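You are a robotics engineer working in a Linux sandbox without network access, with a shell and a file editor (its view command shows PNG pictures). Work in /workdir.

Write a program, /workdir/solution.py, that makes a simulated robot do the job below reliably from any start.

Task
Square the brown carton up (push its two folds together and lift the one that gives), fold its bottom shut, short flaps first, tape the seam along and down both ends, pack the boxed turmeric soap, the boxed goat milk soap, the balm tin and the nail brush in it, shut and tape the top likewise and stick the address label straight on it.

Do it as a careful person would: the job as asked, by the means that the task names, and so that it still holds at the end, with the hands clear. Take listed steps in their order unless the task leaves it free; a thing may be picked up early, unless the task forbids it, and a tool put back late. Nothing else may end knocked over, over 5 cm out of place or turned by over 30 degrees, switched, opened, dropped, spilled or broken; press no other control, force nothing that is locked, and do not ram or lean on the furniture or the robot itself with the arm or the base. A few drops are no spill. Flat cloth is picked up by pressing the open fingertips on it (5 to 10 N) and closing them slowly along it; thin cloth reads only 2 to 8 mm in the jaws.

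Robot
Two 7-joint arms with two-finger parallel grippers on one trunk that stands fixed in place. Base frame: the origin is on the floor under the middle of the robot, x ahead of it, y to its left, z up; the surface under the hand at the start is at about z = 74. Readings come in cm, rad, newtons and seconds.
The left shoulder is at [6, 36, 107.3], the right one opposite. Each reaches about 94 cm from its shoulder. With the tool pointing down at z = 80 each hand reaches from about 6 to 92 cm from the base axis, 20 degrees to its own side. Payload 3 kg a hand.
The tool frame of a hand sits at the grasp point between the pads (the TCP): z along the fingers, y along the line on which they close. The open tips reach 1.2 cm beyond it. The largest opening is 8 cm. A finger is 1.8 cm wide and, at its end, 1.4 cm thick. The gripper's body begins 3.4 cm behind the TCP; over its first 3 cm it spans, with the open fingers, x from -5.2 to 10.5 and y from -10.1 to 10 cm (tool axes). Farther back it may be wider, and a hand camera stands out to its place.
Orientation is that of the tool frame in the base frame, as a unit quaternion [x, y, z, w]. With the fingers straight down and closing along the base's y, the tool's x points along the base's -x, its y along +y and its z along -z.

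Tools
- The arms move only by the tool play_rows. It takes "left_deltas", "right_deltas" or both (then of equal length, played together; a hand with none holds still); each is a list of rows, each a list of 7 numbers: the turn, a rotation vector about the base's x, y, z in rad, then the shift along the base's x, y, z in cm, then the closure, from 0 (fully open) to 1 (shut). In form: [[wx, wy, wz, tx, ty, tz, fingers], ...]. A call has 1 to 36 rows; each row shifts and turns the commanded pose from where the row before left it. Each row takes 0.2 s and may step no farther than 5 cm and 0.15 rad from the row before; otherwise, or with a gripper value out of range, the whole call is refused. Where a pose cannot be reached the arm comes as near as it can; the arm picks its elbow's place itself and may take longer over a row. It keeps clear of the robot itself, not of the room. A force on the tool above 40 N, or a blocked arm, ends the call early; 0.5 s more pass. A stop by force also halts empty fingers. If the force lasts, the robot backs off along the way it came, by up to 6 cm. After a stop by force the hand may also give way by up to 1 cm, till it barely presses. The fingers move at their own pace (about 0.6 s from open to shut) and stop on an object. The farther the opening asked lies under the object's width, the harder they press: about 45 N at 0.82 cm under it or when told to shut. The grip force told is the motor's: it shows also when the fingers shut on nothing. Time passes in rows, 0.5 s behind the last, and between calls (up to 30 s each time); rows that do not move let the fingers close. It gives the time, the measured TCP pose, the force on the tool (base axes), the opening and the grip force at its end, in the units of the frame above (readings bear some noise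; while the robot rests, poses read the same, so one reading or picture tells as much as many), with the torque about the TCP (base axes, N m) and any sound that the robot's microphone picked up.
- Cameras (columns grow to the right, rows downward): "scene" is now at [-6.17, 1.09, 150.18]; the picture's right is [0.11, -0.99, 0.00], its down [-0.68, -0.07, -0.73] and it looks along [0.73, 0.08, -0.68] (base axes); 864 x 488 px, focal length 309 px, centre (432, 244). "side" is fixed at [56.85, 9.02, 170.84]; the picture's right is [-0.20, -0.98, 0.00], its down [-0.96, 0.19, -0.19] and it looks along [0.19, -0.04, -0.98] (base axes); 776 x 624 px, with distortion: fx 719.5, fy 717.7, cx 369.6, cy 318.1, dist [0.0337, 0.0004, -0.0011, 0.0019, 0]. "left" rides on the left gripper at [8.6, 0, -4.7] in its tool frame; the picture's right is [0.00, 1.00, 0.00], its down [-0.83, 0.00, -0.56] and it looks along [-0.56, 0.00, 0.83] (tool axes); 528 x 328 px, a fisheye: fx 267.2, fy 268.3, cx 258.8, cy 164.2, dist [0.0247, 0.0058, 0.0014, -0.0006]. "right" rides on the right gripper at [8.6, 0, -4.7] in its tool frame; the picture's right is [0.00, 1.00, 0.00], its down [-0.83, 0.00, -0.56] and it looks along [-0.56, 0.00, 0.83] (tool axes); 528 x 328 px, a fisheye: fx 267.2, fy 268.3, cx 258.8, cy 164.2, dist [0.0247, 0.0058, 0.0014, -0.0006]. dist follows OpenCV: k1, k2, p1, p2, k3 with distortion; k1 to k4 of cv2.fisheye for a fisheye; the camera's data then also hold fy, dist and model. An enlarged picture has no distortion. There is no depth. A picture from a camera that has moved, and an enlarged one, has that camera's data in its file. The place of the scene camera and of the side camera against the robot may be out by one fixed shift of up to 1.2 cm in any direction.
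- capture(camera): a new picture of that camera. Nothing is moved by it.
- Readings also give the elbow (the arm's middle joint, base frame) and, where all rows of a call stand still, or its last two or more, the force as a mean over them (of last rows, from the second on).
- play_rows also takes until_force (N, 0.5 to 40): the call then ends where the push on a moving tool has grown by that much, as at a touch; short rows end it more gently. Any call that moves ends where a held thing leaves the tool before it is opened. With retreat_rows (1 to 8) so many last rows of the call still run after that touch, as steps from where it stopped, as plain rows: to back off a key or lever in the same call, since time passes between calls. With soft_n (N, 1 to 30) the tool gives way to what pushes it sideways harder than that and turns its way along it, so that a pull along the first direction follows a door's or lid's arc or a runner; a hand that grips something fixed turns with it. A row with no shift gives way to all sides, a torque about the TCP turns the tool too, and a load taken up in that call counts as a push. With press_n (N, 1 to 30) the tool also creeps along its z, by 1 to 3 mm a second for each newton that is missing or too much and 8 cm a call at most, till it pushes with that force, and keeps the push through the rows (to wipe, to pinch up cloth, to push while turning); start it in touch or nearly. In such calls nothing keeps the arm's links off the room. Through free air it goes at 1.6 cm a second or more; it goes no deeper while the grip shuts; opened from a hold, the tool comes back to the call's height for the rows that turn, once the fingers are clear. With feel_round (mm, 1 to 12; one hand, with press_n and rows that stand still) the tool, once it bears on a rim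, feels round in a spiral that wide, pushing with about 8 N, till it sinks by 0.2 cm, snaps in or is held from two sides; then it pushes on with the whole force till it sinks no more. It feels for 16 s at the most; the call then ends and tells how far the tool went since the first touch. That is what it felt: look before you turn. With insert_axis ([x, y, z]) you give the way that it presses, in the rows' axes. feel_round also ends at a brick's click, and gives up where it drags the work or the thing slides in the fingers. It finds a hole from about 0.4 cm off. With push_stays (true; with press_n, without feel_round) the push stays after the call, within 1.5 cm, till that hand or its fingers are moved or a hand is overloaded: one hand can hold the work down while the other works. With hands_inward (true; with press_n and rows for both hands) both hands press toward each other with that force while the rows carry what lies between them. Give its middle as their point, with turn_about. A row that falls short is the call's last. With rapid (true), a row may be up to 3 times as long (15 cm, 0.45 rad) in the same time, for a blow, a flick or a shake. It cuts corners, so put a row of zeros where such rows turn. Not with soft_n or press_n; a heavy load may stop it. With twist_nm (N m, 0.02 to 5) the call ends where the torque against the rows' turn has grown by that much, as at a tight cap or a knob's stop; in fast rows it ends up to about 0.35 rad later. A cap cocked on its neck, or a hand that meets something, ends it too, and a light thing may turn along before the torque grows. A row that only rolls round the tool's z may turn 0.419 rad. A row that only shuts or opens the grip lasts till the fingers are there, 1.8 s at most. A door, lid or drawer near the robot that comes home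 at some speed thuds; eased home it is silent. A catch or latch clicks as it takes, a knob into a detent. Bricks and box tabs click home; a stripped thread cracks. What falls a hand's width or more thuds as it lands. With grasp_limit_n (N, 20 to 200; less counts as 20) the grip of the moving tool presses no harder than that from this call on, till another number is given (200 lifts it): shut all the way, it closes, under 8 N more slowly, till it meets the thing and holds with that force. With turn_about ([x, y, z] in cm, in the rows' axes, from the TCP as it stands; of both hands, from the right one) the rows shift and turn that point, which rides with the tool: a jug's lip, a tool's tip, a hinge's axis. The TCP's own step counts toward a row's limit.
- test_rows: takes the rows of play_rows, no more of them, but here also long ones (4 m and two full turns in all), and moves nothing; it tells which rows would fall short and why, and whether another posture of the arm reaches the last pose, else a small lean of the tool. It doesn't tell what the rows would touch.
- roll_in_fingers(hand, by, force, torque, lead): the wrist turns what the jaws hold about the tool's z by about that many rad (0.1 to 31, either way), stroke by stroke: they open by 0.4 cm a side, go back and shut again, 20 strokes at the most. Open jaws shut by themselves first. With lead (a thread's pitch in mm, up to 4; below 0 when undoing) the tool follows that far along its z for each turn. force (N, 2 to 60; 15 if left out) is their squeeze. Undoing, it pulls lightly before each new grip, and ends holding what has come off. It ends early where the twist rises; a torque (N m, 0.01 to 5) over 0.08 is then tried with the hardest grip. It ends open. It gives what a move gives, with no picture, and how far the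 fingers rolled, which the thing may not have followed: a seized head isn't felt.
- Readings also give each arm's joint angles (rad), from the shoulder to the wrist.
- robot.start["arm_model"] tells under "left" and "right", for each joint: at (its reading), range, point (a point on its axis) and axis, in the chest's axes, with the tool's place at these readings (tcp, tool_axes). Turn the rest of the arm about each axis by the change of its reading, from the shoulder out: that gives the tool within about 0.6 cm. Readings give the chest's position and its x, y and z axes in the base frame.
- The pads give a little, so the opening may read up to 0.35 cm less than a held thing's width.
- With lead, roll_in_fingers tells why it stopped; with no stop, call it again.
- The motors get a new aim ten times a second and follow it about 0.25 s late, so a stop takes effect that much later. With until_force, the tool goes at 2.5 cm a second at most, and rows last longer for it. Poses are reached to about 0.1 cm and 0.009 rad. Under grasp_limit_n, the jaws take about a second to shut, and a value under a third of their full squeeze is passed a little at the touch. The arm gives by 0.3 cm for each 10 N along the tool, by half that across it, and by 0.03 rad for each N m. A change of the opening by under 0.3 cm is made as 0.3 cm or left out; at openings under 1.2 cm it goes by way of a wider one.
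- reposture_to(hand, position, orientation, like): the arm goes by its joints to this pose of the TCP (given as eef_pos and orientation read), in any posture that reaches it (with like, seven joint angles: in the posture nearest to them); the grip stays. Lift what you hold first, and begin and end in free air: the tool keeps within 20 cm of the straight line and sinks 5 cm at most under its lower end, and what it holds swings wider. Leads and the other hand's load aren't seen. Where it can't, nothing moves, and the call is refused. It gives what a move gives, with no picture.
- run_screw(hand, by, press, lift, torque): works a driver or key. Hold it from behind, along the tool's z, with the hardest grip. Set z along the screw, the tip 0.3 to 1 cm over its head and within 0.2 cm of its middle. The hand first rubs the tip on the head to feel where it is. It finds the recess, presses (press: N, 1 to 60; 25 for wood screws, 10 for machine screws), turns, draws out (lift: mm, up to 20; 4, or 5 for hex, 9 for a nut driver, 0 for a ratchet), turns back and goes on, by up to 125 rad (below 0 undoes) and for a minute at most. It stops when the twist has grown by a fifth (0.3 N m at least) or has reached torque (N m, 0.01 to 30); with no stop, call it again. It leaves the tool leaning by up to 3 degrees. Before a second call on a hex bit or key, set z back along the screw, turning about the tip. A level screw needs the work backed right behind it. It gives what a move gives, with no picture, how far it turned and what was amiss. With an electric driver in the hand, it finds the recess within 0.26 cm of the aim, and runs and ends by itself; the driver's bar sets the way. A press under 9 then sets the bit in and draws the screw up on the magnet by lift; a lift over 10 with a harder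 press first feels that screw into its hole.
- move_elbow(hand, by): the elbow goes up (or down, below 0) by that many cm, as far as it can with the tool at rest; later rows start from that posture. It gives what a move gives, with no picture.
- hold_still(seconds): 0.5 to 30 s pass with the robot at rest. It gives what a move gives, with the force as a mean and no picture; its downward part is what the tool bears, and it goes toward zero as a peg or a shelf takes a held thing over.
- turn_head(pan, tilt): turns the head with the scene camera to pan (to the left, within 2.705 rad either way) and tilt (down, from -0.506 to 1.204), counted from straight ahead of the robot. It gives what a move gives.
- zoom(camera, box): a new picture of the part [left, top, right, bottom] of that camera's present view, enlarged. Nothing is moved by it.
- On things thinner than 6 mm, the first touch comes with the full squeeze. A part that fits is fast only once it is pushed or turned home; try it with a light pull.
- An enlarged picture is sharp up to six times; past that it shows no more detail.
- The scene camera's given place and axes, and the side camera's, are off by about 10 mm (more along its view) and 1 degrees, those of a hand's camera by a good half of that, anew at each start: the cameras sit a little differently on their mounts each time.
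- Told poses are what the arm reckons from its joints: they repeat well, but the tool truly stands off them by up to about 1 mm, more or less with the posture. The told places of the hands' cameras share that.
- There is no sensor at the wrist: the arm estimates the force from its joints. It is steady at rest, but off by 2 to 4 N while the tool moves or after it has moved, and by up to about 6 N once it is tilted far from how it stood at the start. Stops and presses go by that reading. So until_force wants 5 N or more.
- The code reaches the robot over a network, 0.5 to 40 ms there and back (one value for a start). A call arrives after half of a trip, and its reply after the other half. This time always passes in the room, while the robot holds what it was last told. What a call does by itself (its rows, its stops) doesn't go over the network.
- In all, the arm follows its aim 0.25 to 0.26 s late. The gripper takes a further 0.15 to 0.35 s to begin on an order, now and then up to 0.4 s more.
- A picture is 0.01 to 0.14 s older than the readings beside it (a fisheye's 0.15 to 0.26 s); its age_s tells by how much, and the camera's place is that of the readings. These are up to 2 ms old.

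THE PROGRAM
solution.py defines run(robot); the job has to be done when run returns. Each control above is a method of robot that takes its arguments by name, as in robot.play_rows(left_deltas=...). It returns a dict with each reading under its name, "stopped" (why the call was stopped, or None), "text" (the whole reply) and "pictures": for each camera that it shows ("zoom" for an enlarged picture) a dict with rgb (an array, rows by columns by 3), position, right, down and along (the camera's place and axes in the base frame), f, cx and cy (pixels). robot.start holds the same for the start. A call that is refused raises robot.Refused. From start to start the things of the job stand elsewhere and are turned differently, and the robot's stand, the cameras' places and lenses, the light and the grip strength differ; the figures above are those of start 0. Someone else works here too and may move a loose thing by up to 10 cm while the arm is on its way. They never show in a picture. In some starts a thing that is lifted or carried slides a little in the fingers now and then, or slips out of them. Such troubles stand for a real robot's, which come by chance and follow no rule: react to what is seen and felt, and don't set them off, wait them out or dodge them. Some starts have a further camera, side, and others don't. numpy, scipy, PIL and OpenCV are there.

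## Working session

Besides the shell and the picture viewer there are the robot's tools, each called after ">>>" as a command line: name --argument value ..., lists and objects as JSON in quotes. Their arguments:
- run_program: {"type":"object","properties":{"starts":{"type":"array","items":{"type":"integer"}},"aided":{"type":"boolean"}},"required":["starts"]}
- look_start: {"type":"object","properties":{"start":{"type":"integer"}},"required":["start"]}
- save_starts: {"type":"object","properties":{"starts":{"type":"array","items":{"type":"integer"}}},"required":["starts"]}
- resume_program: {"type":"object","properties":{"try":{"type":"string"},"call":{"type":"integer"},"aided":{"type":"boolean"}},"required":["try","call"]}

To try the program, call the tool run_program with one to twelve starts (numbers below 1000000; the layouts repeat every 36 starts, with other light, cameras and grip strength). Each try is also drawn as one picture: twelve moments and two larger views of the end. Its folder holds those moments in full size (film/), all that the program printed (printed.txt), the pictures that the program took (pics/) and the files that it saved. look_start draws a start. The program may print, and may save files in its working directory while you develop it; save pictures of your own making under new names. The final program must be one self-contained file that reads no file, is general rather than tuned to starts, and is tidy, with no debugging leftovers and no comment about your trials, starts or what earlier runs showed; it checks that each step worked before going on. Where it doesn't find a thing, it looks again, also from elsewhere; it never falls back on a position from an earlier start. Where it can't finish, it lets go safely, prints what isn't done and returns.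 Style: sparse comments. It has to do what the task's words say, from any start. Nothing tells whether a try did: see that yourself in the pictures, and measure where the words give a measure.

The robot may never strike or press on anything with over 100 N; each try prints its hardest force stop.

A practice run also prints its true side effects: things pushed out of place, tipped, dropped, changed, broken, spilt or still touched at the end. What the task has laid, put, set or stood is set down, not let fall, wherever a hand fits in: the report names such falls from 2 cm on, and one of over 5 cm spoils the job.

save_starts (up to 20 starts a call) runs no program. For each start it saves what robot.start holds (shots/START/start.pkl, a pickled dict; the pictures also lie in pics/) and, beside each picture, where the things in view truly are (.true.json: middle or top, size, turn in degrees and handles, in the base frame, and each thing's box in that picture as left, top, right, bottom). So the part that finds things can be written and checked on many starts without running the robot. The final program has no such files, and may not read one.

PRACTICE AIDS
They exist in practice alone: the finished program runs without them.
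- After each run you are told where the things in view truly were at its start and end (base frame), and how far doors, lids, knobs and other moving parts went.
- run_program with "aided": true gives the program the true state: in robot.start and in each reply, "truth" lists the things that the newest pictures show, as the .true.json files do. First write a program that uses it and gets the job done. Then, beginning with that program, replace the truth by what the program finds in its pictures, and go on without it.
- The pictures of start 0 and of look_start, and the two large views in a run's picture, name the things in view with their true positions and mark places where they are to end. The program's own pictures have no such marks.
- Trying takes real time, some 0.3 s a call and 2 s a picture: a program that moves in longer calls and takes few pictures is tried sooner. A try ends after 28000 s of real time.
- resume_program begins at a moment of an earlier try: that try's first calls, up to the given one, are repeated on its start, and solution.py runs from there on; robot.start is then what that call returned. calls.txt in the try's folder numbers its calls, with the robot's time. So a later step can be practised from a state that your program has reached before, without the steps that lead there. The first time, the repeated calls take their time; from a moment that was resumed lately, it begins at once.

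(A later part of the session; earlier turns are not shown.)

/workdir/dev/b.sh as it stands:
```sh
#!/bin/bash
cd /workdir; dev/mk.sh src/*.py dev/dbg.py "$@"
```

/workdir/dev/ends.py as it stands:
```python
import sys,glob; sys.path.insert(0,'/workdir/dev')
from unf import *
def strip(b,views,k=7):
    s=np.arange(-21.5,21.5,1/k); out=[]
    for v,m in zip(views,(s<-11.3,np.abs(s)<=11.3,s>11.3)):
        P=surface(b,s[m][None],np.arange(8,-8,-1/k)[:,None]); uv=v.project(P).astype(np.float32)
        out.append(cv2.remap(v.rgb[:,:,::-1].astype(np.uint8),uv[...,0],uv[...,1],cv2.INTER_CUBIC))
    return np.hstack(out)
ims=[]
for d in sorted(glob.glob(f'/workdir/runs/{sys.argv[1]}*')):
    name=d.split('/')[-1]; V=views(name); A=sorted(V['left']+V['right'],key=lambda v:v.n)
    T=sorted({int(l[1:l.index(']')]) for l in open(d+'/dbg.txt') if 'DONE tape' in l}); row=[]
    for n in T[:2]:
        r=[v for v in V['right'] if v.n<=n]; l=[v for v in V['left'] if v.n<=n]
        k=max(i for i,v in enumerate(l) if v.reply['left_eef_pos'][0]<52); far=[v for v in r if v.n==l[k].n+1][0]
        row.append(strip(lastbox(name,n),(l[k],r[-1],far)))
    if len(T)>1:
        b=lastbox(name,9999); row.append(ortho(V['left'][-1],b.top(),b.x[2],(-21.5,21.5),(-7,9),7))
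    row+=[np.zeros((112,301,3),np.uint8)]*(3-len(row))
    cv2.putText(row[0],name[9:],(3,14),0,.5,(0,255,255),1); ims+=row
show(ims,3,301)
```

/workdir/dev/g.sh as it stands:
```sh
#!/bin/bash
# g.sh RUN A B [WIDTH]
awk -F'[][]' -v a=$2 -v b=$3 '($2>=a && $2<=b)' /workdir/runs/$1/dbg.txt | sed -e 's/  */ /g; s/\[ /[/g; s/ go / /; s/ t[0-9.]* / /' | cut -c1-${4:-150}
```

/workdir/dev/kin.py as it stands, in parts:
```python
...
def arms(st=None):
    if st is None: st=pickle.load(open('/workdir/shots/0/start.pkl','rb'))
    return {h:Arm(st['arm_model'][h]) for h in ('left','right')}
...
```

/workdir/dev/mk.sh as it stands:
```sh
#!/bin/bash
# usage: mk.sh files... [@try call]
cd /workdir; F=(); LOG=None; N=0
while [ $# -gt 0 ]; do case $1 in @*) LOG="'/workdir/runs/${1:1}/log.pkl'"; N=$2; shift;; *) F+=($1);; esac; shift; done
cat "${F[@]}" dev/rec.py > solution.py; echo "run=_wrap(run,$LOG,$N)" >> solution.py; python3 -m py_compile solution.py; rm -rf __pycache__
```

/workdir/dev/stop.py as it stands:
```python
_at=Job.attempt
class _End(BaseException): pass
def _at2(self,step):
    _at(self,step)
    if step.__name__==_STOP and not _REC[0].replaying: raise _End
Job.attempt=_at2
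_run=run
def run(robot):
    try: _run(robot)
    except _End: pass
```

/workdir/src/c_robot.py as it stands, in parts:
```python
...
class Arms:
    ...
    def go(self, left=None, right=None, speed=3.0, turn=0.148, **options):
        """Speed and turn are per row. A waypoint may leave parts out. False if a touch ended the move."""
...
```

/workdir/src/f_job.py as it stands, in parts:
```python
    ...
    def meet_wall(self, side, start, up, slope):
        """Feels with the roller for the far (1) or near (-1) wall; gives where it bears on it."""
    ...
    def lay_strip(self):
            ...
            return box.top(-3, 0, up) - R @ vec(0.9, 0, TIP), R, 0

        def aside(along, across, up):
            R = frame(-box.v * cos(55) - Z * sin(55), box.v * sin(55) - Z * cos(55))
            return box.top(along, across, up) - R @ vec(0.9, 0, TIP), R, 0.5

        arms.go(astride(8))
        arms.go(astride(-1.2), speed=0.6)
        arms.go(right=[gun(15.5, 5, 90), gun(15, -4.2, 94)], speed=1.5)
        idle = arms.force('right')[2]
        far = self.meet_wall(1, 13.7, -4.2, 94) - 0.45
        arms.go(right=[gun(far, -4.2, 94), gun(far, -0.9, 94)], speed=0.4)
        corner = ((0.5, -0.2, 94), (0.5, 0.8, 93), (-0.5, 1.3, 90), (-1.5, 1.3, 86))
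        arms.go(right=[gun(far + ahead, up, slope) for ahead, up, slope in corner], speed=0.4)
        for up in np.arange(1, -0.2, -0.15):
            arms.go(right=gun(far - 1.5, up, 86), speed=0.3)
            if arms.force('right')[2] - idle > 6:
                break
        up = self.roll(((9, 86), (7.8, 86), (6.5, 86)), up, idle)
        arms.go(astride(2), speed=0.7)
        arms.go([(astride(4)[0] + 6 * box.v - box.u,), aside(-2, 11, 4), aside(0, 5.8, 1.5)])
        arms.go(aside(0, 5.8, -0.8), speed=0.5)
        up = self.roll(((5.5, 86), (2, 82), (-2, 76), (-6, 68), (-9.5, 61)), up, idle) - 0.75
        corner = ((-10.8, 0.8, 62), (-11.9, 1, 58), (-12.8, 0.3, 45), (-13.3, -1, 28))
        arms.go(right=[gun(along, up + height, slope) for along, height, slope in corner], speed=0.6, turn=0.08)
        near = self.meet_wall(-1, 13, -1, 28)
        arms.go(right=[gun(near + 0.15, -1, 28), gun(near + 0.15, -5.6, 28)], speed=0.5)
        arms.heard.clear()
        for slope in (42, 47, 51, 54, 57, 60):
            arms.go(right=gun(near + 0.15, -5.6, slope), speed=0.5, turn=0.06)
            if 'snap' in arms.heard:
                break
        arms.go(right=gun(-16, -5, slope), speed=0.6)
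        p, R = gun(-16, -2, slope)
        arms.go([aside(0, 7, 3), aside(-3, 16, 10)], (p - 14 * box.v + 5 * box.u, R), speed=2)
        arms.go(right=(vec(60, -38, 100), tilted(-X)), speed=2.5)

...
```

```bash
cd /workdir; python3 dev/t.py 1 60 56 58 54 2>&1 | cut -c1-175; dev/g.sh 073_start60 195 212 170; dev/g.sh 073_start58 160 164 130;  dev/g.sh 073_start61 165 168 130
```

```text
60 199 along -13.20 across -0.51 up -0.89 slope 27.7 lean 0.1 M 0.30 Fu 3.1 Fz -4.5 box 65.2 LFz 16.9 gun [ 5.02 -0.02  0.08] [-4.34  1.74  0.08]
60 200 along -13.12 across -0.49 up -0.99 slope 28.1 lean 0.2 M 0.60 Fu 0.6 Fz -4.6 box 65.2 LFz 16.5 gun [ 4.98 -0.02  0.04] [-4.31  1.66  0.1 ]
60 201 along -13.07 across -0.52 up -5.62 slope 28.3 lean 0.2 M 0.59 Fu -0.7 Fz -3.7 box 65.3 LFz 16.9 gun [5.   0.06 0.1 ] [-4.36  1.68  0.07]
60 202 along -13.00 across -0.49 up -5.53 slope 42.0 lean -0.2 M 0.56 Fu 1.0 Fz -5.8 box 65.3 LFz 16.4 gun [5.04 0.05 0.04] [-4.34  1.64  0.06]
56 193 along -12.86 across -1.47 up -1.03 slope 28.6 lean 4.5 M 0.74 Fu -4.7 Fz -3.8 box 65.6 LFz 16.8 gun [ 5.07  0.07 -0.35] [-4.25  1.74  0.41]
56 194 along -12.67 across -1.45 up -1.14 slope 28.8 lean 4.4 M 0.94 Fu -5.3 Fz -3.5 box 65.6 LFz 16.3 gun [ 5.14  0.07 -0.31] [-4.25  1.71  0.36]
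56 195 along -12.49 across -1.46 up -5.68 slope 28.8 lean 4.5 M 0.67 Fu -5.1 Fz -2.2 box 65.6 LFz 16.5 gun [ 5.13  0.12 -0.3 ] [-4.28  1.66  0.46]
56 196 along -12.25 across -1.48 up -5.50 slope 42.0 lean 3.8 M 0.53 Fu -3.4 Fz -4.8 box 65.6 LFz 16.4 gun [ 5.06  0.22 -0.3 ] [-4.31  1.54  0.39]
58 193 along -12.54 across -0.18 up -1.03 slope 28.3 lean 0.9 M 0.26 Fu -3.7 Fz -0.6 box 66.5 LFz 15.3 gun [ 5.22  0.04 -0.06] [-4.16  1.69  0.09]
58 194 along -12.47 across -0.18 up -1.10 slope 28.7 lean 0.8 M 0.51 Fu -5.9 Fz -1.2 box 66.6 LFz 15.0 gun [ 5.2   0.09 -0.08] [-4.19  1.59  0.03]
58 195 along -12.26 across -0.16 up -5.75 slope 28.5 lean 0.7 M 0.38 Fu -3.8 Fz -1.8 box 66.6 LFz 15.0 gun [ 5.18  0.15 -0.01] [-4.21  1.48 -0.04]
58 196 along -12.06 across -0.22 up -5.59 slope 42.1 lean 0.6 M 0.28 Fu -1.7 Fz -2.8 box 66.6 LFz 15.6 gun [ 5.17  0.12 -0.03] [-4.27  1.52 -0.03]
54 192 along -12.92 across -0.43 up -1.14 slope 28.7 lean 0.8 M 0.68 Fu -2.5 Fz -4.4 box 65.8 LFz 13.2 gun [5.01 0.03 0.1 ] [-4.33  1.72  0.18]
54 193 along -12.83 across -0.35 up -1.20 slope 29.0 lean 0.6 M 0.82 Fu -4.6 Fz -4.7 box 65.8 LFz 13.3 gun [5.02 0.09 0.12] [-4.37  1.75  0.17]
54 194 along -12.78 across -0.39 up -5.88 slope 29.2 lean 0.6 M 0.85 Fu -4.8 Fz -3.6 box 65.9 LFz 12.8 gun [5.01 0.13 0.1 ] [-4.42  1.73  0.16]
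54 195 along -12.66 across -0.45 up -5.69 slope 42.9 lean 0.6 M 0.65 Fu -2.3 Fz -5.0 box 65.9 LFz 12.7 gun [5.02 0.15 0.12] [-4.29  1.69  0.15]
[195] roll:1076 r [49.94 0.75 110.19] F[6 -2 3] w2.2 M[-0.1 -0.5 0.5] >> heard: rip
[196] lay_strip:1112 r [37.97 4.77 102.09] F[4 -2 -4] w2.2 M[0.2 0.2 0.5]
[197] meet_wall:1067 r [38.28 4.72 102.11] F[3 -2 -5] w2.2 M[0.1 0.2 0.4]
[198] meet_wall:1067 r [38.53 4.61 102.09] F[3 -2 -5] w2.2 M[0.2 0.2 0.3]
[199] meet_wall:1067 r [38.78 4.55 102.08] F[2 -2 -4] w2.2 M[0.1 0.3 0.4]
[200] meet_wall:1067 r [38.94 4.51 102.07] F[0 -1 -5] w2.2 M[0.3 0.5 0.2] >> heard: rip
[201] lay_strip:1114 r [39.1 4.46 97.48] F[-1 -1 -4] w2.2 M[0.2 0.5 0.3]
[202] lay_strip:1117 r [42.19 3.35 100.69] F[1 1 -6] w2.2 M[0.4 0.5 0.2]
[203] lay_strip:1117 r [43.47 2.91 101.6 ] F[1 -1 -4] w2.2 M[0.1 0.4 0.1] >> heard: snap
[204] lay_strip:1120 r [39.82 4.17 102.22] F[3 -2 -4] w2.2 M[0.1 0.2 0.4]
[205] lay_strip:1122 l [66.68 1.99 94.03] F[-1 1 0] w4.0 e38 r [39.97 -3.27 103.71] F[3 -1 -5] w2.2 M[0.2 0.3 0.3]
[206] lay_strip:1122 l [66.93 2.58 95.94] F[-2 1 0] w4.0 e38 r [40.12 -10.83 105.24] F[3 -2 -3] w2.2 M[-0.1 0.3 0.5]
[207] lay_strip:1122 l [66.92 8.76 100.66] F[-2 1 0] w4.0 e41 r [40.11 -10.75 105.24] F[3 -2 -4] w2.2 M[0. 0.3 0.3]
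[208] lay_strip:1122 l [66.91 11.94 102.9 ] F[-2 1 0] w4.0 e42 r [40.14 -10.77 105.22] F[3 -2 -4] w2.2 M[0. 0.3 0.3]
[210] lay_strip:1123 r [59.67 -38.32 100.1 ] F[-2 2 -3] w2.2 M[-0.1 0.1 0. ]
[211] put_back:1019 r [67.86 -37.66 87.49] F[0 2 -4] w2.2
[212] put_back:1020 r [67.83 -37.69 80.51] F[0 2 -3] w2.2
[161] SEE held_gun [-0.03 -0.08 0.58] 0.79 | TRUE [5.19 0.01 -0.02] [-4.12 1.73 0.04] 27.0 90
[162] lay_strip:1094 l [63.74 -3.25 100.93] F[-2 -2 0] w7.99 e23
[163] lay_strip:1095 l [63.75 -3.41 92.85] F[-4 0 19] w7.85 e19
[164] lay_strip:1096 r [85.22 -10.23 105.26] F[0 0 -2] w2.21 M[-0.3 0.1 0.1]
[165] lay_strip:1094 l [62.53 -3.21 101.08] F[2 0 2] w7.97 e24
[166] lay_strip:1095 l [62.59 -3.35 92.84] F[1 3 21] w7.85 e20
[167] lay_strip:1096 r [84.15 -9.8 105.61] F[0 0 -4] w2.2 M[-0.1 -0.2 -0.2]
[168] meet_wall:1067 r [82.89 -9.46 105.53] F[-1 0 -5] w2.2 M[0.1 -0. -0.2]
```

```bash
cd /workdir; python3 - <<'E'
def sub(f,a,b):
    s=open(f).read(); assert s.count(a)==1,(f,a,s.count(a)); open(f,'w').write(s.replace(a,b))
F='src/f_job.py'
sub(F,'''gun(15, -4.2, 94)], speed=1.5)''','''gun(15, -4.2, 102)], speed=1.5)''')
sub(F,'''self.meet_wall(1, 13.7, -4.2, 94) - 0.45
        arms.go(right=[gun(far, -4.2, 94), gun(far, -0.9, 94)], speed=0.4)
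        corner = ((0.5, -0.2, 94), (0.5, 0.8, 93), (-0.5, 1.3, 90), (-1.5, 1.3, 86))''','''self.meet_wall(1, 13.7, -4.2, 102) - 0.45
        arms.go(right=[gun(far, -4.2, 102), gun(far, -0.9, 102)], speed=0.4)
        corner = ((0.5, -0.2, 102), (0.5, 0.8, 98), (-0.5, 1.3, 92), (-1.5, 1.3, 86))''')
sub(F,'''        near = self.meet_wall(-1, 13, -1, 28)
        arms.go(right=[gun(near + 0.15, -1, 28), gun(near + 0.15, -5.6, 28)], speed=0.5)''','''        near = self.meet_wall(-1, 13, -1, 28) + 0.35
        arms.go(right=[gun(near, -1, 28), gun(near, -5.6, 28)], speed=0.5)''')
sub(F,"gun(near + 0.15, -5.6, slope)","gun(near, -5.6, slope)")
E
echo "_STOP='tape'" > dev/st.py; dev/b.sh dev/st.py dev/stop.py @073_start58 163
```

```text
(no output)
```

>>> resume_program --try "073_start58" --call 163 --aided true

```text
start 58: the program ran to its end; ended at 346 s after 54 calls; force stops 0; side effects: none; picture: runs/075_start58/film.png
truly, at the start (base frame, cm): brown carton middle [73.6, 1.5, 74.2], turned -93.0 degrees; boxed turmeric soap middle [60.4, 24.2, 75.8], turned -89.0 degrees; brown carton inside top [69.4, 1.8, 81.9], turned -93.0 degrees; boxed goat milk soap middle [60.9, 36.2, 75.8], turned -85.0 degrees; balm tin middle [70.4, 23.3, 75.8], turned -92.0 degrees; nail brush middle [71.3, 35.3, 75.9], turned -98.0 degrees; address label middle [84.9, 22.7, 81.5], turned -108.0 degrees; brown carton back bottom flap middle [64.1, -13.0, 75.1], turned to 0.0 degrees (shut 90.0, open 0.0); brown carton back wall middle [72.8, -13.5, 75.1], turned to 178.0 degrees (shut 90.0, open 0.0); brown carton right bottom flap middle [64.3, -16.5, 74.4], turned to 0.1 degrees (shut 90.0, open 0.0); goods mat middle [65.9, 30.0, 74.2], turned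 -92.0 degrees; brown carton back top flap middle [81.4, -13.9, 75.1], turned to 0.0 degrees (shut 90.0, open 0.0); red tape gun middle [74.8, -35.7, 77.4], turned 0.0 degrees; brown carton front bottom flap middle [65.0, 2.0, 74.2], turned to 0.0 degrees (shut 90.0, open 0.0); tape mat middle [75.5, -35.3, 74.2], turned -100.0 degrees; brown carton left bottom flap middle [65.6, 5.5, 74.8], turned to 0.0 degrees (shut 90.0, open 0.0)
truly, at the end (base frame, cm): brown carton middle [68.9, 3.3, 86.4], turned 162.0 degrees; boxed turmeric soap middle [60.4, 24.2, 75.8], turned -89.0 degrees; brown carton inside top [66.6, -4.1, 90.6], turned 162.0 degrees; boxed goat milk soap middle [60.9, 36.2, 75.8], turned -85.0 degrees; balm tin middle [70.4, 23.3, 75.8], turned -92.0 degrees; nail brush middle [71.3, 35.3, 75.9], turned -98.0 degrees; address label middle [84.9, 22.7, 81.5], turned -108.0 degrees; brown carton back bottom flap middle [65.3, -7.7, 91.2], turned to 90.3 degrees (shut 90.0, open 0.0); brown carton front bottom flap middle [67.8, -0.4, 91.2], turned to 90.5 degrees (shut 90.0, open 0.0); brown carton left bottom flap middle [73.5, -6.3, 90.6], turned to 92.7 degrees (shut 90.0, open 0.0); brown carton right bottom flap middle [59.5, -1.8, 90.7], turned to 92.1 degrees (shut 90.0, open 0.0); brown carton back wall middle [64.1, -11.3, 86.4], turned to 90.5 degrees (shut 90.0, open 0.0); brown carton left wall middle [77.2, -7.5, 86.4], turned to 89.5 degrees (shut 90.0, open 0.0); brown carton right wall middle [55.9, -0.6, 86.4], turned to 89.5 degrees (shut 90.0, open 0.0); brown carton back top flap middle [64.1, -11.3, 77.8], turned to 0.6 degrees (shut 90.0, open 0.0); brown carton front top flap middle [68.9, 3.1, 77.8], turned to 1.7 degrees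 (shut 90.0, open 0.0)
truly, parts that move: brown carton back bottom flap turns from 90 (shut) to 0 (open) degrees: 0 at the start, -1.9 to 90.4 on the way, 90.3 at the end; brown carton back wall turns from 90 (shut) to 0 (open) degrees: 178 at the start, 45.1 to 178 on the way, 90.5 at the end; brown carton right bottom flap turns from 90 (shut) to 0 (open) degrees: 0.1 at the start, -0.4 to 155.4 on the way, 92.1 at the end; brown carton back top flap turns from 90 (shut) to 0 (open) degrees: 0 at the start, -0.9 to 1.1 on the way, 0.6 at the end; brown carton front bottom flap turns from 90 (shut) to 0 (open) degrees: 0 at the start, 0 to 90.5 on the way, 90.5 at the end; brown carton left bottom flap turns from 90 (shut) to 0 (open) degrees: 0 at the start, 0 to 157.8 on the way, 92.7 at the end; brown carton left wall turns from 90 (shut) to 0 (open) degrees: 2 at the start, 2 to 134.9 on the way, 89.5 at the end; brown carton left top flap turns from 90 (shut) to 0 (open) degrees: 0 at the start, 0 to 0 on the way, 0 at the end
!! replay args differ at call 103 play_rows
```

```bash
cd /workdir; dev/g.sh 075_start58 164 175 130; dev/g.sh 075_start58 189 200 130; grep TAPED runs/075_start58/dbg.txt; dev/b.sh dev/st.py dev/stop.py @073_start61 166
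```

```text
[164] lay_strip:1149 r [87.56 -10.91 104.43] F[0 0 -2] w2.21 M[-0.4 -0.1 -0. ]
[165] meet_wall:1120 r [86.31 -10.52 104.49] F[1 1 -2] w2.21 M[-0.2 -0. 0.2]
[166] meet_wall:1120 r [86.13 -10.46 104.41] F[2 0 -2] w2.21 M[-0.4 -0. 0.1]
[167] meet_wall:1120 r [85.84 -10.39 104.49] F[1 -1 -2] w2.21 M[-0.5 -0.2 0.2]
[168] meet_wall:1120 r [85.61 -10.32 104.4 ] F[2 0 -2] w2.21 M[-0.5 -0.2 0.3]
[169] meet_wall:1120 r [85.3 -10.22 104.41] F[2 0 -1] w2.21 M[-0.4 0.1 0.1]
[170] meet_wall:1120 r [85.11 -10.15 104.44] F[1 0 -1] w2.21 M[-0.3 -0. 0.1]
[171] meet_wall:1120 r [84.96 -10.09 104.49] F[2 0 -1] w2.21 M[-0.6 -0.3 0.2]
[172] lay_strip:1152 r [84.63 -10.06 107.76] F[4 0 -2] w2.21 M[-0.4 -0.6 0.1] >> heard: rip
[173] lay_strip:1154 r [78.25 -7.91 111.3 ] F[1 1 -2] w2.21 M[-0.3 -0. 0.2]
[174] lay_strip:1156 r [78.26 -7.85 111.08] F[1 1 0] w2.21 M[-0.5 0. 0. ]
[175] lay_strip:1156 r [78.23 -7.94 111.06] F[2 1 5] w2.21 M[-0.4 -0.1 0. ] >> heard: rip
[189] lay_strip:1165 r [39.92 4.51 101.89] F[0 0 -2] w2.21 M[-0.4 0. -0. ] >> heard: rip
[190] meet_wall:1120 r [40.23 4.38 101.97] F[-1 0 -2] w2.21 M[-0.3 0.2 -0. ]
[191] meet_wall:1120 r [40.45 4.32 101.99] F[0 0 -1] w2.21 M[-0.4 0.1 0.1]
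[192] meet_wall:1120 r [40.7 4.28 102.03] F[-2 1 -2] w2.21 M[-0.2 0.5 -0.2]
[193] meet_wall:1120 r [40.88 4.23 102.05] F[-4 3 -2] w2.21 M[-0.2 0.6 -0.3]
[194] lay_strip:1167 r [41.21 4.09 97.36] F[-2 2 -2] w2.24 M[-0. 0.5 0.1] >> heard: rip, rip
[195] lay_strip:1170 r [44.38 3.02 100.66] F[-2 1 -3] w2.24 M[-0.3 0.3 -0. ]
[196] lay_strip:1170 r [45.63 2.66 101.53] F[-3 1 -2] w2.24 M[-0.3 0.5 -0.1] >> heard: snap
[197] lay_strip:1173 r [41.7 3.97 102.22] F[1 0 -3] w2.24 M[-0.2 0.2 -0. ]
[198] lay_strip:1175 l [68.65 2.09 94.93] F[0 0 0] w4.01 e34 r [42.13 -7.26 104.39] F[1 1 -2] w2.24 M[-0.2 0. -0.1]
[199] lay_strip:1175 l [68.65 8.64 100.68] F[-2 0 1] w4.01 e37 r [42.2 -10.98 105.2 ] F[1 2 -2] w2.24 M[-0.4 0. 0. ]
[200] lay_strip:1175 l [68.7 11.85 102.88] F[0 1 1] w4.01 e38 r [42.22 -10.98 105.19] F[1 1 -2] w2.24 M[-0.5 0.2 0.1]
[217] TAPED 0.0 True
[217] TAPED -11.3 True
[217] TAPED 11.3 True
```

>>> resume_program --try "073_start61" --call 166 --aided true

```text
start 61: the program ran to its end; ended at 349 s after 60 calls; force stops 0; side effects: none; picture: runs/076_start61/film.png
truly, at the start (base frame, cm): brown carton middle [71.3, 1.6, 74.2], turned -82.0 degrees; boxed turmeric soap middle [64.7, 22.5, 75.8], turned -77.0 degrees; brown carton inside top [67.1, 1.0, 81.9], turned -82.0 degrees; boxed goat milk soap middle [62.6, 34.3, 75.8], turned -73.0 degrees; balm tin middle [74.7, 23.7, 75.8], turned -80.0 degrees; nail brush middle [73.0, 35.6, 75.9], turned -86.0 degrees; address label middle [86.5, 24.1, 81.5], turned -95.0 degrees; brown carton front bottom flap middle [62.7, 0.3, 74.2], turned to 0.0 degrees (shut 90.0, open 0.0); brown carton left bottom flap middle [62.6, 3.8, 74.8], turned to 0.0 degrees (shut 90.0, open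 0.0); brown carton back bottom flap middle [64.9, -14.5, 75.1], turned to 0.0 degrees (shut 90.0, open 0.0); brown carton right bottom flap middle [65.8, -17.9, 74.4], turned to 0.2 degrees (shut 90.0, open 0.0); goods mat middle [68.8, 29.3, 74.2], turned -80.0 degrees; brown carton left wall middle [70.8, 5.0, 74.8], turned to 2.0 degrees (shut 90.0, open 0.0); brown carton back wall middle [73.5, -13.3, 75.1], turned to 178.0 degrees (shut 90.0, open 0.0); brown carton left top flap middle [78.9, 6.2, 74.8], turned to 0.0 degrees (shut 90.0, open 0.0); brown carton front top flap middle [79.8, 2.8, 74.2], turned to 0.0 degrees (shut 90.0, open 0.0)
truly, at the end (base frame, cm): brown carton middle [67.8, 3.4, 86.4], turned 163.0 degrees; boxed turmeric soap middle [64.7, 22.5, 75.8], turned -77.0 degrees; brown carton inside top [65.6, -3.9, 90.6], turned 163.0 degrees; boxed goat milk soap middle [62.6, 34.3, 75.8], turned -73.0 degrees; balm tin middle [74.7, 23.7, 75.8], turned -80.0 degrees; nail brush middle [73.0, 35.6, 75.9], turned -86.0 degrees; address label middle [86.5, 24.1, 81.5], turned -95.0 degrees; brown carton front bottom flap middle [66.7, -0.2, 91.2], turned to 90.4 degrees (shut 90.0, open 0.0); brown carton back bottom flap middle [64.3, -7.6, 91.2], turned to 90.3 degrees (shut 90.0, open 0.0); brown carton right bottom flap middle [58.5, -1.8, 90.7], turned to 91.7 degrees (shut 90.0, open 0.0); brown carton left bottom flap middle [72.6, -6.0, 90.7], turned to 92.1 degrees (shut 90.0, open 0.0); brown carton back wall middle [63.2, -11.2, 86.4], turned to 90.5 degrees (shut 90.0, open 0.0); brown carton right wall middle [54.8, -0.7, 86.4], turned to 89.5 degrees (shut 90.0, open 0.0); brown carton left wall middle [76.2, -7.2, 86.4],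 turned to 89.5 degrees (shut 90.0, open 0.0); brown carton back top flap middle [63.3, -11.2, 77.8], turned to 0.9 degrees (shut 90.0, open 0.0); brown carton front top flap middle [67.8, 3.3, 77.8], turned to 1.7 degrees (shut 90.0, open 0.0)
truly, parts that move: brown carton front bottom flap turns from 90 (shut) to 0 (open) degrees: 0 at the start, 0 to 90.5 on the way, 90.4 at the end; brown carton left bottom flap turns from 90 (shut) to 0 (open) degrees: 0 at the start, 0 to 156.9 on the way, 92.1 at the end; brown carton back bottom flap turns from 90 (shut) to 0 (open) degrees: 0 at the start, -1.9 to 90.4 on the way, 90.3 at the end; brown carton right bottom flap turns from 90 (shut) to 0 (open) degrees: 0.2 at the start, -0.4 to 155.6 on the way, 91.7 at the end; brown carton left wall turns from 90 (shut) to 0 (open) degrees: 2 at the start, 2 to 135 on the way, 89.5 at the end; brown carton back wall turns from 90 (shut) to 0 (open) degrees: 178 at the start, 45 to 178 on the way, 90.5 at the end; brown carton left top flap turns from 90 (shut) to 0 (open) degrees: 0 at the start, 0 to 0 on the way, -0 at the end; brown carton front top flap turns from 90 (shut) to 0 (open) degrees: 0 at the start, 0 to 1.9 on the way, 1.7 at the end
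!! replay args differ at call 106 play_rows
```

```bash
cd /workdir; dev/g.sh 076_start61 170 180 130; dev/g.sh 076_start61 193 203 130; grep TAPED runs/076_start61/dbg.txt; sed -i 's/T=sorted/T=sorted/' dev/ends.py; python3 dev/ends.py '07[56]'
```

```text
[170] meet_wall:1120 r [84.74 -10.01 104.8 ] F[-1 0 -5] w2.2 M[-0.1 -0.2 -0.4]
[171] meet_wall:1120 r [84.54 -9.91 104.81] F[-1 0 -4] w2.2 M[-0. -0.2 -0.3]
[172] meet_wall:1120 r [84.3 -9.84 104.8 ] F[-1 0 -5] w2.2 M[-0.1 -0.2 -0.2]
[173] meet_wall:1120 r [84.03 -9.87 104.71] F[0 0 -4] w2.2 M[-0.1 -0.5 -0.4]
[174] meet_wall:1120 r [83.9 -9.82 104.87] F[2 -1 -5] w2.2 M[0. -0.8 -0.5]
[175] lay_strip:1152 r [83.55 -9.71 108.1 ] F[5 -2 -6] w2.21 M[-0.3 -1.2 -0.2] >> heard: rip, rip
[176] lay_strip:1154 r [77.04 -7.58 111.61] F[1 0 -5] w2.2 M[0.1 -0.2 -0.2]
[177] lay_strip:1156 r [77.01 -7.6 111.34] F[-1 0 -4] w2.2 M[0. -0.1 -0.4]
[178] lay_strip:1156 r [77.1 -7.58 111.2 ] F[-1 -1 -4] w2.2 M[-0.1 -0.1 -0.3]
[179] lay_strip:1156 r [77.06 -7.59 111.18] F[-1 -1 0] w2.2 M[-0.1 -0.1 -0.3]
[180] lay_strip:1156 r [77.03 -7.61 111.18] F[-1 -1 3] w2.2 M[-0.1 0. -0.4] >> heard: rip
[193] roll:1129 r [55.88 -1.27 110.76] F[1 0 3] w2.2 M[-0.2 -0.6 -0.2] >> heard: rip
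[194] roll:1129 r [50.4 0.39 110.1 ] F[0 -1 5] w2.18 M[-0.3 -0.7 -0.4] >> heard: rip
[195] lay_strip:1165 r [38.25 4.04 101.81] F[-1 0 -4] w2.2 M[0. 0. -0.4]
[196] meet_wall:1120 r [38.51 3.97 102.26] F[0 -1 -6] w2.2 M[0.1 0. -0.2]
[197] meet_wall:1120 r [38.72 3.92 102.27] F[-2 0 -6] w2.2 M[0.2 -0.1 -0.5]
[198] meet_wall:1120 r [39.04 3.82 102.27] F[-1 1 -4] w2.2 M[-0.1 -0. -0.4]
[199] meet_wall:1120 r [39.2 3.78 102.23] F[-1 0 -4] w2.2 M[-0. 0.1 -0.2]
[200] meet_wall:1120 r [39.37 3.76 102.28] F[-5 1 -4] w2.2 M[0.1 0.4 -0.4]
[201] lay_strip:1167 r [39.56 3.73 97.67] F[-4 1 -3] w2.2 M[-0.1 0.4 -0.2] >> heard: rip, rip
[202] lay_strip:1170 r [42.79 2.61 100.77] F[-5 2 -4] w2.21 M[-0. 0.5 -0.5]
[203] lay_strip:1170 r [44.07 2.22 101.76] F[-6 2 -4] w2.21 M[0.1 0.6 -0.4]
[226] TAPED 0.0 True
[226] TAPED -11.3 True
[226] TAPED 11.3 True
```

View /workdir/dev/s.png

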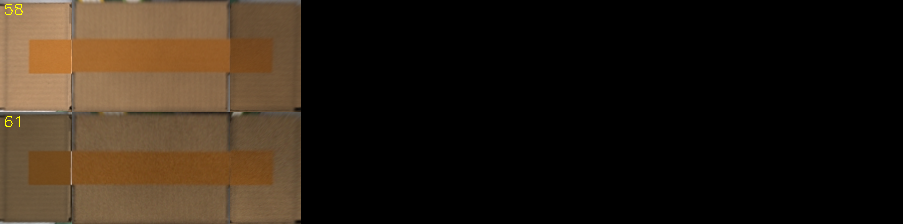

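```bash
cd /workdir; dev/b.sh
```

```text
(no output)
```

>>> run_program --starts '[112,117,120,63,64,65,67,68,69,70,71,73]' --aided true

```text
start 112: the program ran to its end; ended at 934 s after 568 calls; force stops 0; side effects: none; picture: runs/077_start112/film.png
truly, at the start (base frame, cm): brown carton middle [71.7, 3.9, 74.2], turned -102.0 degrees; boxed turmeric soap middle [63.0, 23.6, 75.8], turned -87.0 degrees; brown carton inside top [67.6, 4.8, 81.8], turned -102.0 degrees; boxed goat milk soap middle [62.8, 35.6, 75.8], turned -82.0 degrees; balm tin middle [73.0, 23.2, 75.8], turned -89.0 degrees; nail brush middle [73.3, 35.2, 75.9], turned -95.0 degrees; address label middle [85.6, 22.8, 81.5], turned -84.0 degrees; brown carton back bottom flap middle [60.1, -8.9, 75.1], turned to 0.0 degrees (shut 90.0, open 0.0); brown carton back wall middle [68.5, -10.8, 75.1], turned to 178.0 degrees (shut 90.0, open 0.0); brown carton front bottom flap middle [63.3, 5.7, 74.2], turned to 0.0 degrees (shut 90.0, open 0.0); brown carton left bottom flap middle [64.4, 9.1, 74.8], turned to 0.0 degrees (shut 90.0, open 0.0); brown carton back top flap middle [77.0, -12.6, 75.1], turned to 0.0 degrees (shut 90.0, open 0.0); brown carton left wall middle [72.5, 7.3, 74.8], turned to 2.0 degrees (shut 90.0, open 0.0); goods mat middle [68.1, 29.6, 74.2], turned -89.0 degrees; brown carton front top flap middle [80.1, 2.0, 74.2], turned to 0.0 degrees (shut 90.0, open 0.0); brown carton left top flap middle [80.5, 5.6, 74.8], turned to 0.0 degrees (shut 90.0, open 0.0)
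truly, at the end (base frame, cm): brown carton middle [67.7, 2.2, 79.0], turned -18.0 degrees; boxed turmeric soap middle [64.4, -8.1, 75.7], turned 72.0 degrees; brown carton inside top [65.4, -5.1, 74.8], turned -18.0 degrees; boxed goat milk soap middle [64.2, -8.4, 78.2], turned -108.0 degrees; balm tin middle [66.6, -0.8, 75.7], turned -11.0 degrees; nail brush middle [64.5, -7.3, 81.0], turned 72.0 degrees; address label middle [66.0, -1.5, 84.0], turned -107.0 degrees; brown carton back top flap middle [64.4, -8.8, 83.8], turned to 90.4 degrees (shut 90.0, open 0.0); brown carton front top flap middle [66.5, -1.4, 83.8], turned to 90.5 degrees (shut 90.0, open 0.0); brown carton right top flap middle [72.5, -7.5, 83.3], turned to 92.2 degrees (shut 90.0, open 0.0); brown carton left top flap middle [58.5, -2.8, 83.1], turned to 94.1 degrees (shut 90.0, open 0.0); brown carton back wall middle [63.3, -12.5, 79.0], turned to 91.1 degrees (shut 90.0, open 0.0); brown carton left wall middle [54.8, -1.7, 79.0], turned to 88.9 degrees (shut 90.0, open 0.0); brown carton right wall middle [76.1, -8.6, 79.0], turned to 88.9 degrees (shut 90.0, open 0.0); brown carton back bottom flap middle [64.4, -8.8, 74.2], turned to 90.0 degrees (shut 90.0, open 0.0); brown carton front bottom flap middle [66.5, -1.4, 74.2], turned to 90.0 degrees (shut 90.0, open 0.0)
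truly, parts that move: brown carton back bottom flap turns from 90 (shut) to 0 (open) degrees: 0 at the start, -1.9 to 90.5 on the way, 90 at the end; brown carton back wall turns from 90 (shut) to 0 (open) degrees: 178 at the start, 45.2 to 178 on the way, 91.1 at the end; brown carton front bottom flap turns from 90 (shut) to 0 (open) degrees: 0 at the start, 0 to 90.5 on the way, 90 at the end; brown carton left bottom flap turns from 90 (shut) to 0 (open) degrees: 0 at the start, 0 to 158.4 on the way, 90 at the end; brown carton back top flap turns from 90 (shut) to 0 (open) degrees: 0 at the start, -94.8 to 90.4 on the way, 90.4 at the end; brown carton left wall turns from 90 (shut) to 0 (open) degrees: 2 at the start, 2 to 134.8 on the way, 88.9 at the end; brown carton front top flap turns from 90 (shut) to 0 (open) degrees: 0 at the start, -96.5 to 90.5 on the way, 90.5 at the end; brown carton left top flap turns from 90 (shut) to 0 (open) degrees: 0 at the start, -18 to 159.8 on the way, 94.1 at the end
[568] The carton is packed, taped and labelled.

start 117: the program ran to its end; ended at 1118 s after 636 calls; force stops 1, the hardest at 47 N; side effects: none; picture: runs/077_start117/film.png
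truly, at the start (base frame, cm): brown carton middle [72.2, 2.6, 74.2], turned -93.0 degrees; boxed turmeric soap middle [62.4, 22.2, 75.8], turned -84.0 degrees; brown carton inside top [67.9, 2.8, 81.8], turned -93.0 degrees; boxed goat milk soap middle [61.6, 34.2, 75.8], turned -79.0 degrees; balm tin middle [72.4, 22.4, 75.8], turned -86.0 degrees; nail brush middle [72.0, 34.4, 75.9], turned -92.0 degrees; address label middle [85.9, 26.1, 81.5], turned -126.0 degrees; brown carton back wall middle [71.4, -12.4, 75.1], turned to 178.0 degrees (shut 90.0, open 0.0); brown carton back bottom flap middle [62.7, -12.0, 75.1], turned to 0.0 degrees (shut 90.0, open 0.0); brown carton right bottom flap middle [62.9, -15.5, 74.4], turned to -0.0 degrees (shut 90.0, open 0.0); brown carton back top flap middle [80.0, -12.9, 75.1], turned to 0.0 degrees (shut 90.0, open 0.0); goods mat middle [67.2, 28.5, 74.2], turned -86.0 degrees; red tape gun middle [72.2, -37.4, 77.4], turned 10.0 degrees; brown carton front bottom flap middle [63.5, 3.0, 74.2], turned to 0.0 degrees (shut 90.0, open 0.0); brown carton left bottom flap middle [64.1, 6.5, 74.8], turned to 0.0 degrees (shut 90.0, open 0.0); brown carton left wall middle [72.3, 6.1, 74.8], turned to 2.0 degrees (shut 90.0, open 0.0)
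truly, at the end (base frame, cm): boxed turmeric soap middle [65.4, 21.7, 75.8], turned -71.0 degrees; brown carton inside top [67.0, -4.5, 90.6], turned 164.0 degrees; boxed goat milk soap middle [61.6, 34.2, 75.8], turned -79.0 degrees; balm tin middle [72.4, 22.4, 75.8], turned -86.0 degrees; nail brush middle [72.0, 34.4, 75.9], turned -92.0 degrees; address label middle [85.9, 26.1, 81.5], turned -126.0 degrees; red tape gun middle [72.3, -35.4, 77.4], turned -3.0 degrees; tape mat middle [72.9, -36.8, 74.2], turned -90.0 degrees; brown carton back wall middle [64.7, -11.8, 86.4], turned to 90.7 degrees (shut 90.0, open 0.0); brown carton back bottom flap middle [65.5, -9.0, 93.6], turned to 50.4 degrees (shut 90.0, open 0.0); brown carton back top flap middle [64.7, -11.8, 77.8], turned to 0.8 degrees (shut 90.0, open 0.0); brown carton left bottom flap middle [74.0, -6.6, 90.5], turned to 94.7 degrees (shut 90.0, open 0.0); brown carton left wall middle [77.7, -7.7, 86.4], turned to 89.3 degrees (shut 90.0, open 0.0); brown carton left top flap middle [77.7, -7.7, 78.2], turned to -0.0 degrees (shut 90.0, open 0.0); brown carton right bottom flap middle [59.9, -2.5, 90.7], turned to 91.4 degrees (shut 90.0, open 0.0); brown carton front bottom flap middle [68.4, 0.0, 93.7], turned to 50.2 degrees (shut 90.0, open 0.0)
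truly, parts that move: brown carton back wall turns from 90 (shut) to 0 (open) degrees: 178 at the start, 45.3 to 178 on the way, 90.7 at the end; brown carton back bottom flap turns from 90 (shut) to 0 (open) degrees: 0 at the start, -1.9 to 89.3 on the way, 50.4 at the end; brown carton right bottom flap turns from 90 (shut) to 0 (open) degrees: -0 at the start, -0 to 155.7 on the way, 91.4 at the end; brown carton back top flap turns from 90 (shut) to 0 (open) degrees: 0 at the start, -0.3 to 1 on the way, 0.8 at the end; brown carton front bottom flap turns from 90 (shut) to 0 (open) degrees: 0 at the start, 0 to 89 on the way, 50.2 at the end; brown carton left bottom flap turns from 90 (shut) to 0 (open) degrees: 0 at the start, 0 to 161 on the way, 94.7 at the end; brown carton left wall turns from 90 (shut) to 0 (open) degrees: 2 at the start, 2 to 134.7 on the way, 89.3 at the end; brown carton left top flap turns from 90 (shut) to 0 (open) degrees: 0 at the start, 0 to 0 on the way, -0 at the end
[636] Stopped: a hand met something in its way. Not done: tape the bottom; turn the carton over; spread the top flaps; pack the goods; fold the top's short flaps; fold the top's long flaps; tape the top; stick the label on; check the label.

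start 120: the program ran to its end; ended at 918 s after 556 calls; force stops 0; side effects: none; picture: runs/077_start120/film.png
truly, at the start (base frame, cm): brown carton middle [71.9, 2.9, 74.2], turned -94.0 degrees; boxed turmeric soap middle [62.6, 22.8, 75.8], turned -91.0 degrees; brown carton inside top [67.7, 3.2, 81.8], turned -94.0 degrees; boxed goat milk soap middle [63.3, 34.8, 75.8], turned -86.0 degrees; balm tin middle [72.5, 21.7, 75.8], turned -93.0 degrees; nail brush middle [73.6, 33.7, 75.9], turned -99.0 degrees; address label middle [84.9, 21.2, 81.5], turned -102.0 degrees; brown carton back bottom flap middle [62.3, -11.4, 75.1], turned to 0.0 degrees (shut 90.0, open 0.0); brown carton back wall middle [70.9, -12.0, 75.1], turned to 178.0 degrees (shut 90.0, open 0.0); goods mat middle [68.1, 28.5, 74.2], turned -93.0 degrees; brown carton back top flap middle [79.5, -12.6, 75.1], turned to 0.0 degrees (shut 90.0, open 0.0); brown carton front bottom flap middle [63.3, 3.5, 74.2], turned to 0.0 degrees (shut 90.0, open 0.0); brown carton left bottom flap middle [63.9, 7.0, 74.8], turned to 0.0 degrees (shut 90.0, open 0.0); brown carton left wall middle [72.2, 6.4, 74.8], turned to 2.0 degrees (shut 90.0, open 0.0); red tape gun middle [75.0, -37.1, 77.4], turned 1.0 degrees; brown carton front top flap middle [80.5, 2.4, 74.2], turned to 0.0 degrees (shut 90.0, open 0.0)
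truly, at the end (base frame, cm): brown carton middle [67.1, 2.1, 79.0], turned -18.0 degrees; boxed turmeric soap middle [64.1, -8.0, 75.7], turned 73.0 degrees; brown carton inside top [64.8, -5.3, 74.8], turned -18.0 degrees; boxed goat milk soap middle [63.8, -8.6, 78.2], turned -108.0 degrees; balm tin middle [66.0, -1.5, 75.6], turned -25.0 degrees; nail brush middle [64.1, -7.3, 81.0], turned -108.0 degrees; address label middle [65.5, -1.6, 84.0], turned -107.0 degrees; brown carton back top flap middle [63.8, -9.0, 83.8], turned to 90.4 degrees (shut 90.0, open 0.0); brown carton front top flap middle [65.9, -1.6, 83.8], turned to 90.5 degrees (shut 90.0, open 0.0); brown carton right top flap middle [71.9, -7.6, 83.3], turned to 92.3 degrees (shut 90.0, open 0.0); brown carton left top flap middle [57.9, -3.0, 83.2], turned to 93.9 degrees (shut 90.0, open 0.0); brown carton back wall middle [62.7, -12.7, 79.0], turned to 91.0 degrees (shut 90.0, open 0.0); brown carton left wall middle [54.2, -1.9, 79.0], turned to 89.0 degrees (shut 90.0, open 0.0); brown carton right wall middle [75.5, -8.7, 79.0], turned to 89.0 degrees (shut 90.0, open 0.0); brown carton back bottom flap middle [63.8, -9.0, 74.2], turned to 90.0 degrees (shut 90.0, open 0.0); brown carton front bottom flap middle [65.9, -1.6, 74.2], turned to 90.0 degrees (shut 90.0, open 0.0)
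truly, parts that move: brown carton back bottom flap turns from 90 (shut) to 0 (open) degrees: 0 at the start, -1.9 to 90.5 on the way, 90 at the end; brown carton back wall turns from 90 (shut) to 0 (open) degrees: 178 at the start, 45 to 178 on the way, 91 at the end; brown carton back top flap turns from 90 (shut) to 0 (open) degrees: 0 at the start, -97.1 to 90.5 on the way, 90.4 at the end; brown carton front bottom flap turns from 90 (shut) to 0 (open) degrees: 0 at the start, 0 to 90.5 on the way, 90 at the end; brown carton left bottom flap turns from 90 (shut) to 0 (open) degrees: 0 at the start, 0 to 158 on the way, 89.9 at the end; brown carton left wall turns from 90 (shut) to 0 (open) degrees: 2 at the start, 2 to 135 on the way, 89 at the end; brown carton front top flap turns from 90 (shut) to 0 (open) degrees: 0 at the start, -96.4 to 90.5 on the way, 90.5 at the end; brown carton left top flap turns from 90 (shut) to 0 (open) degrees: 0 at the start, -17.2 to 159.7 on the way, 93.9 at the end
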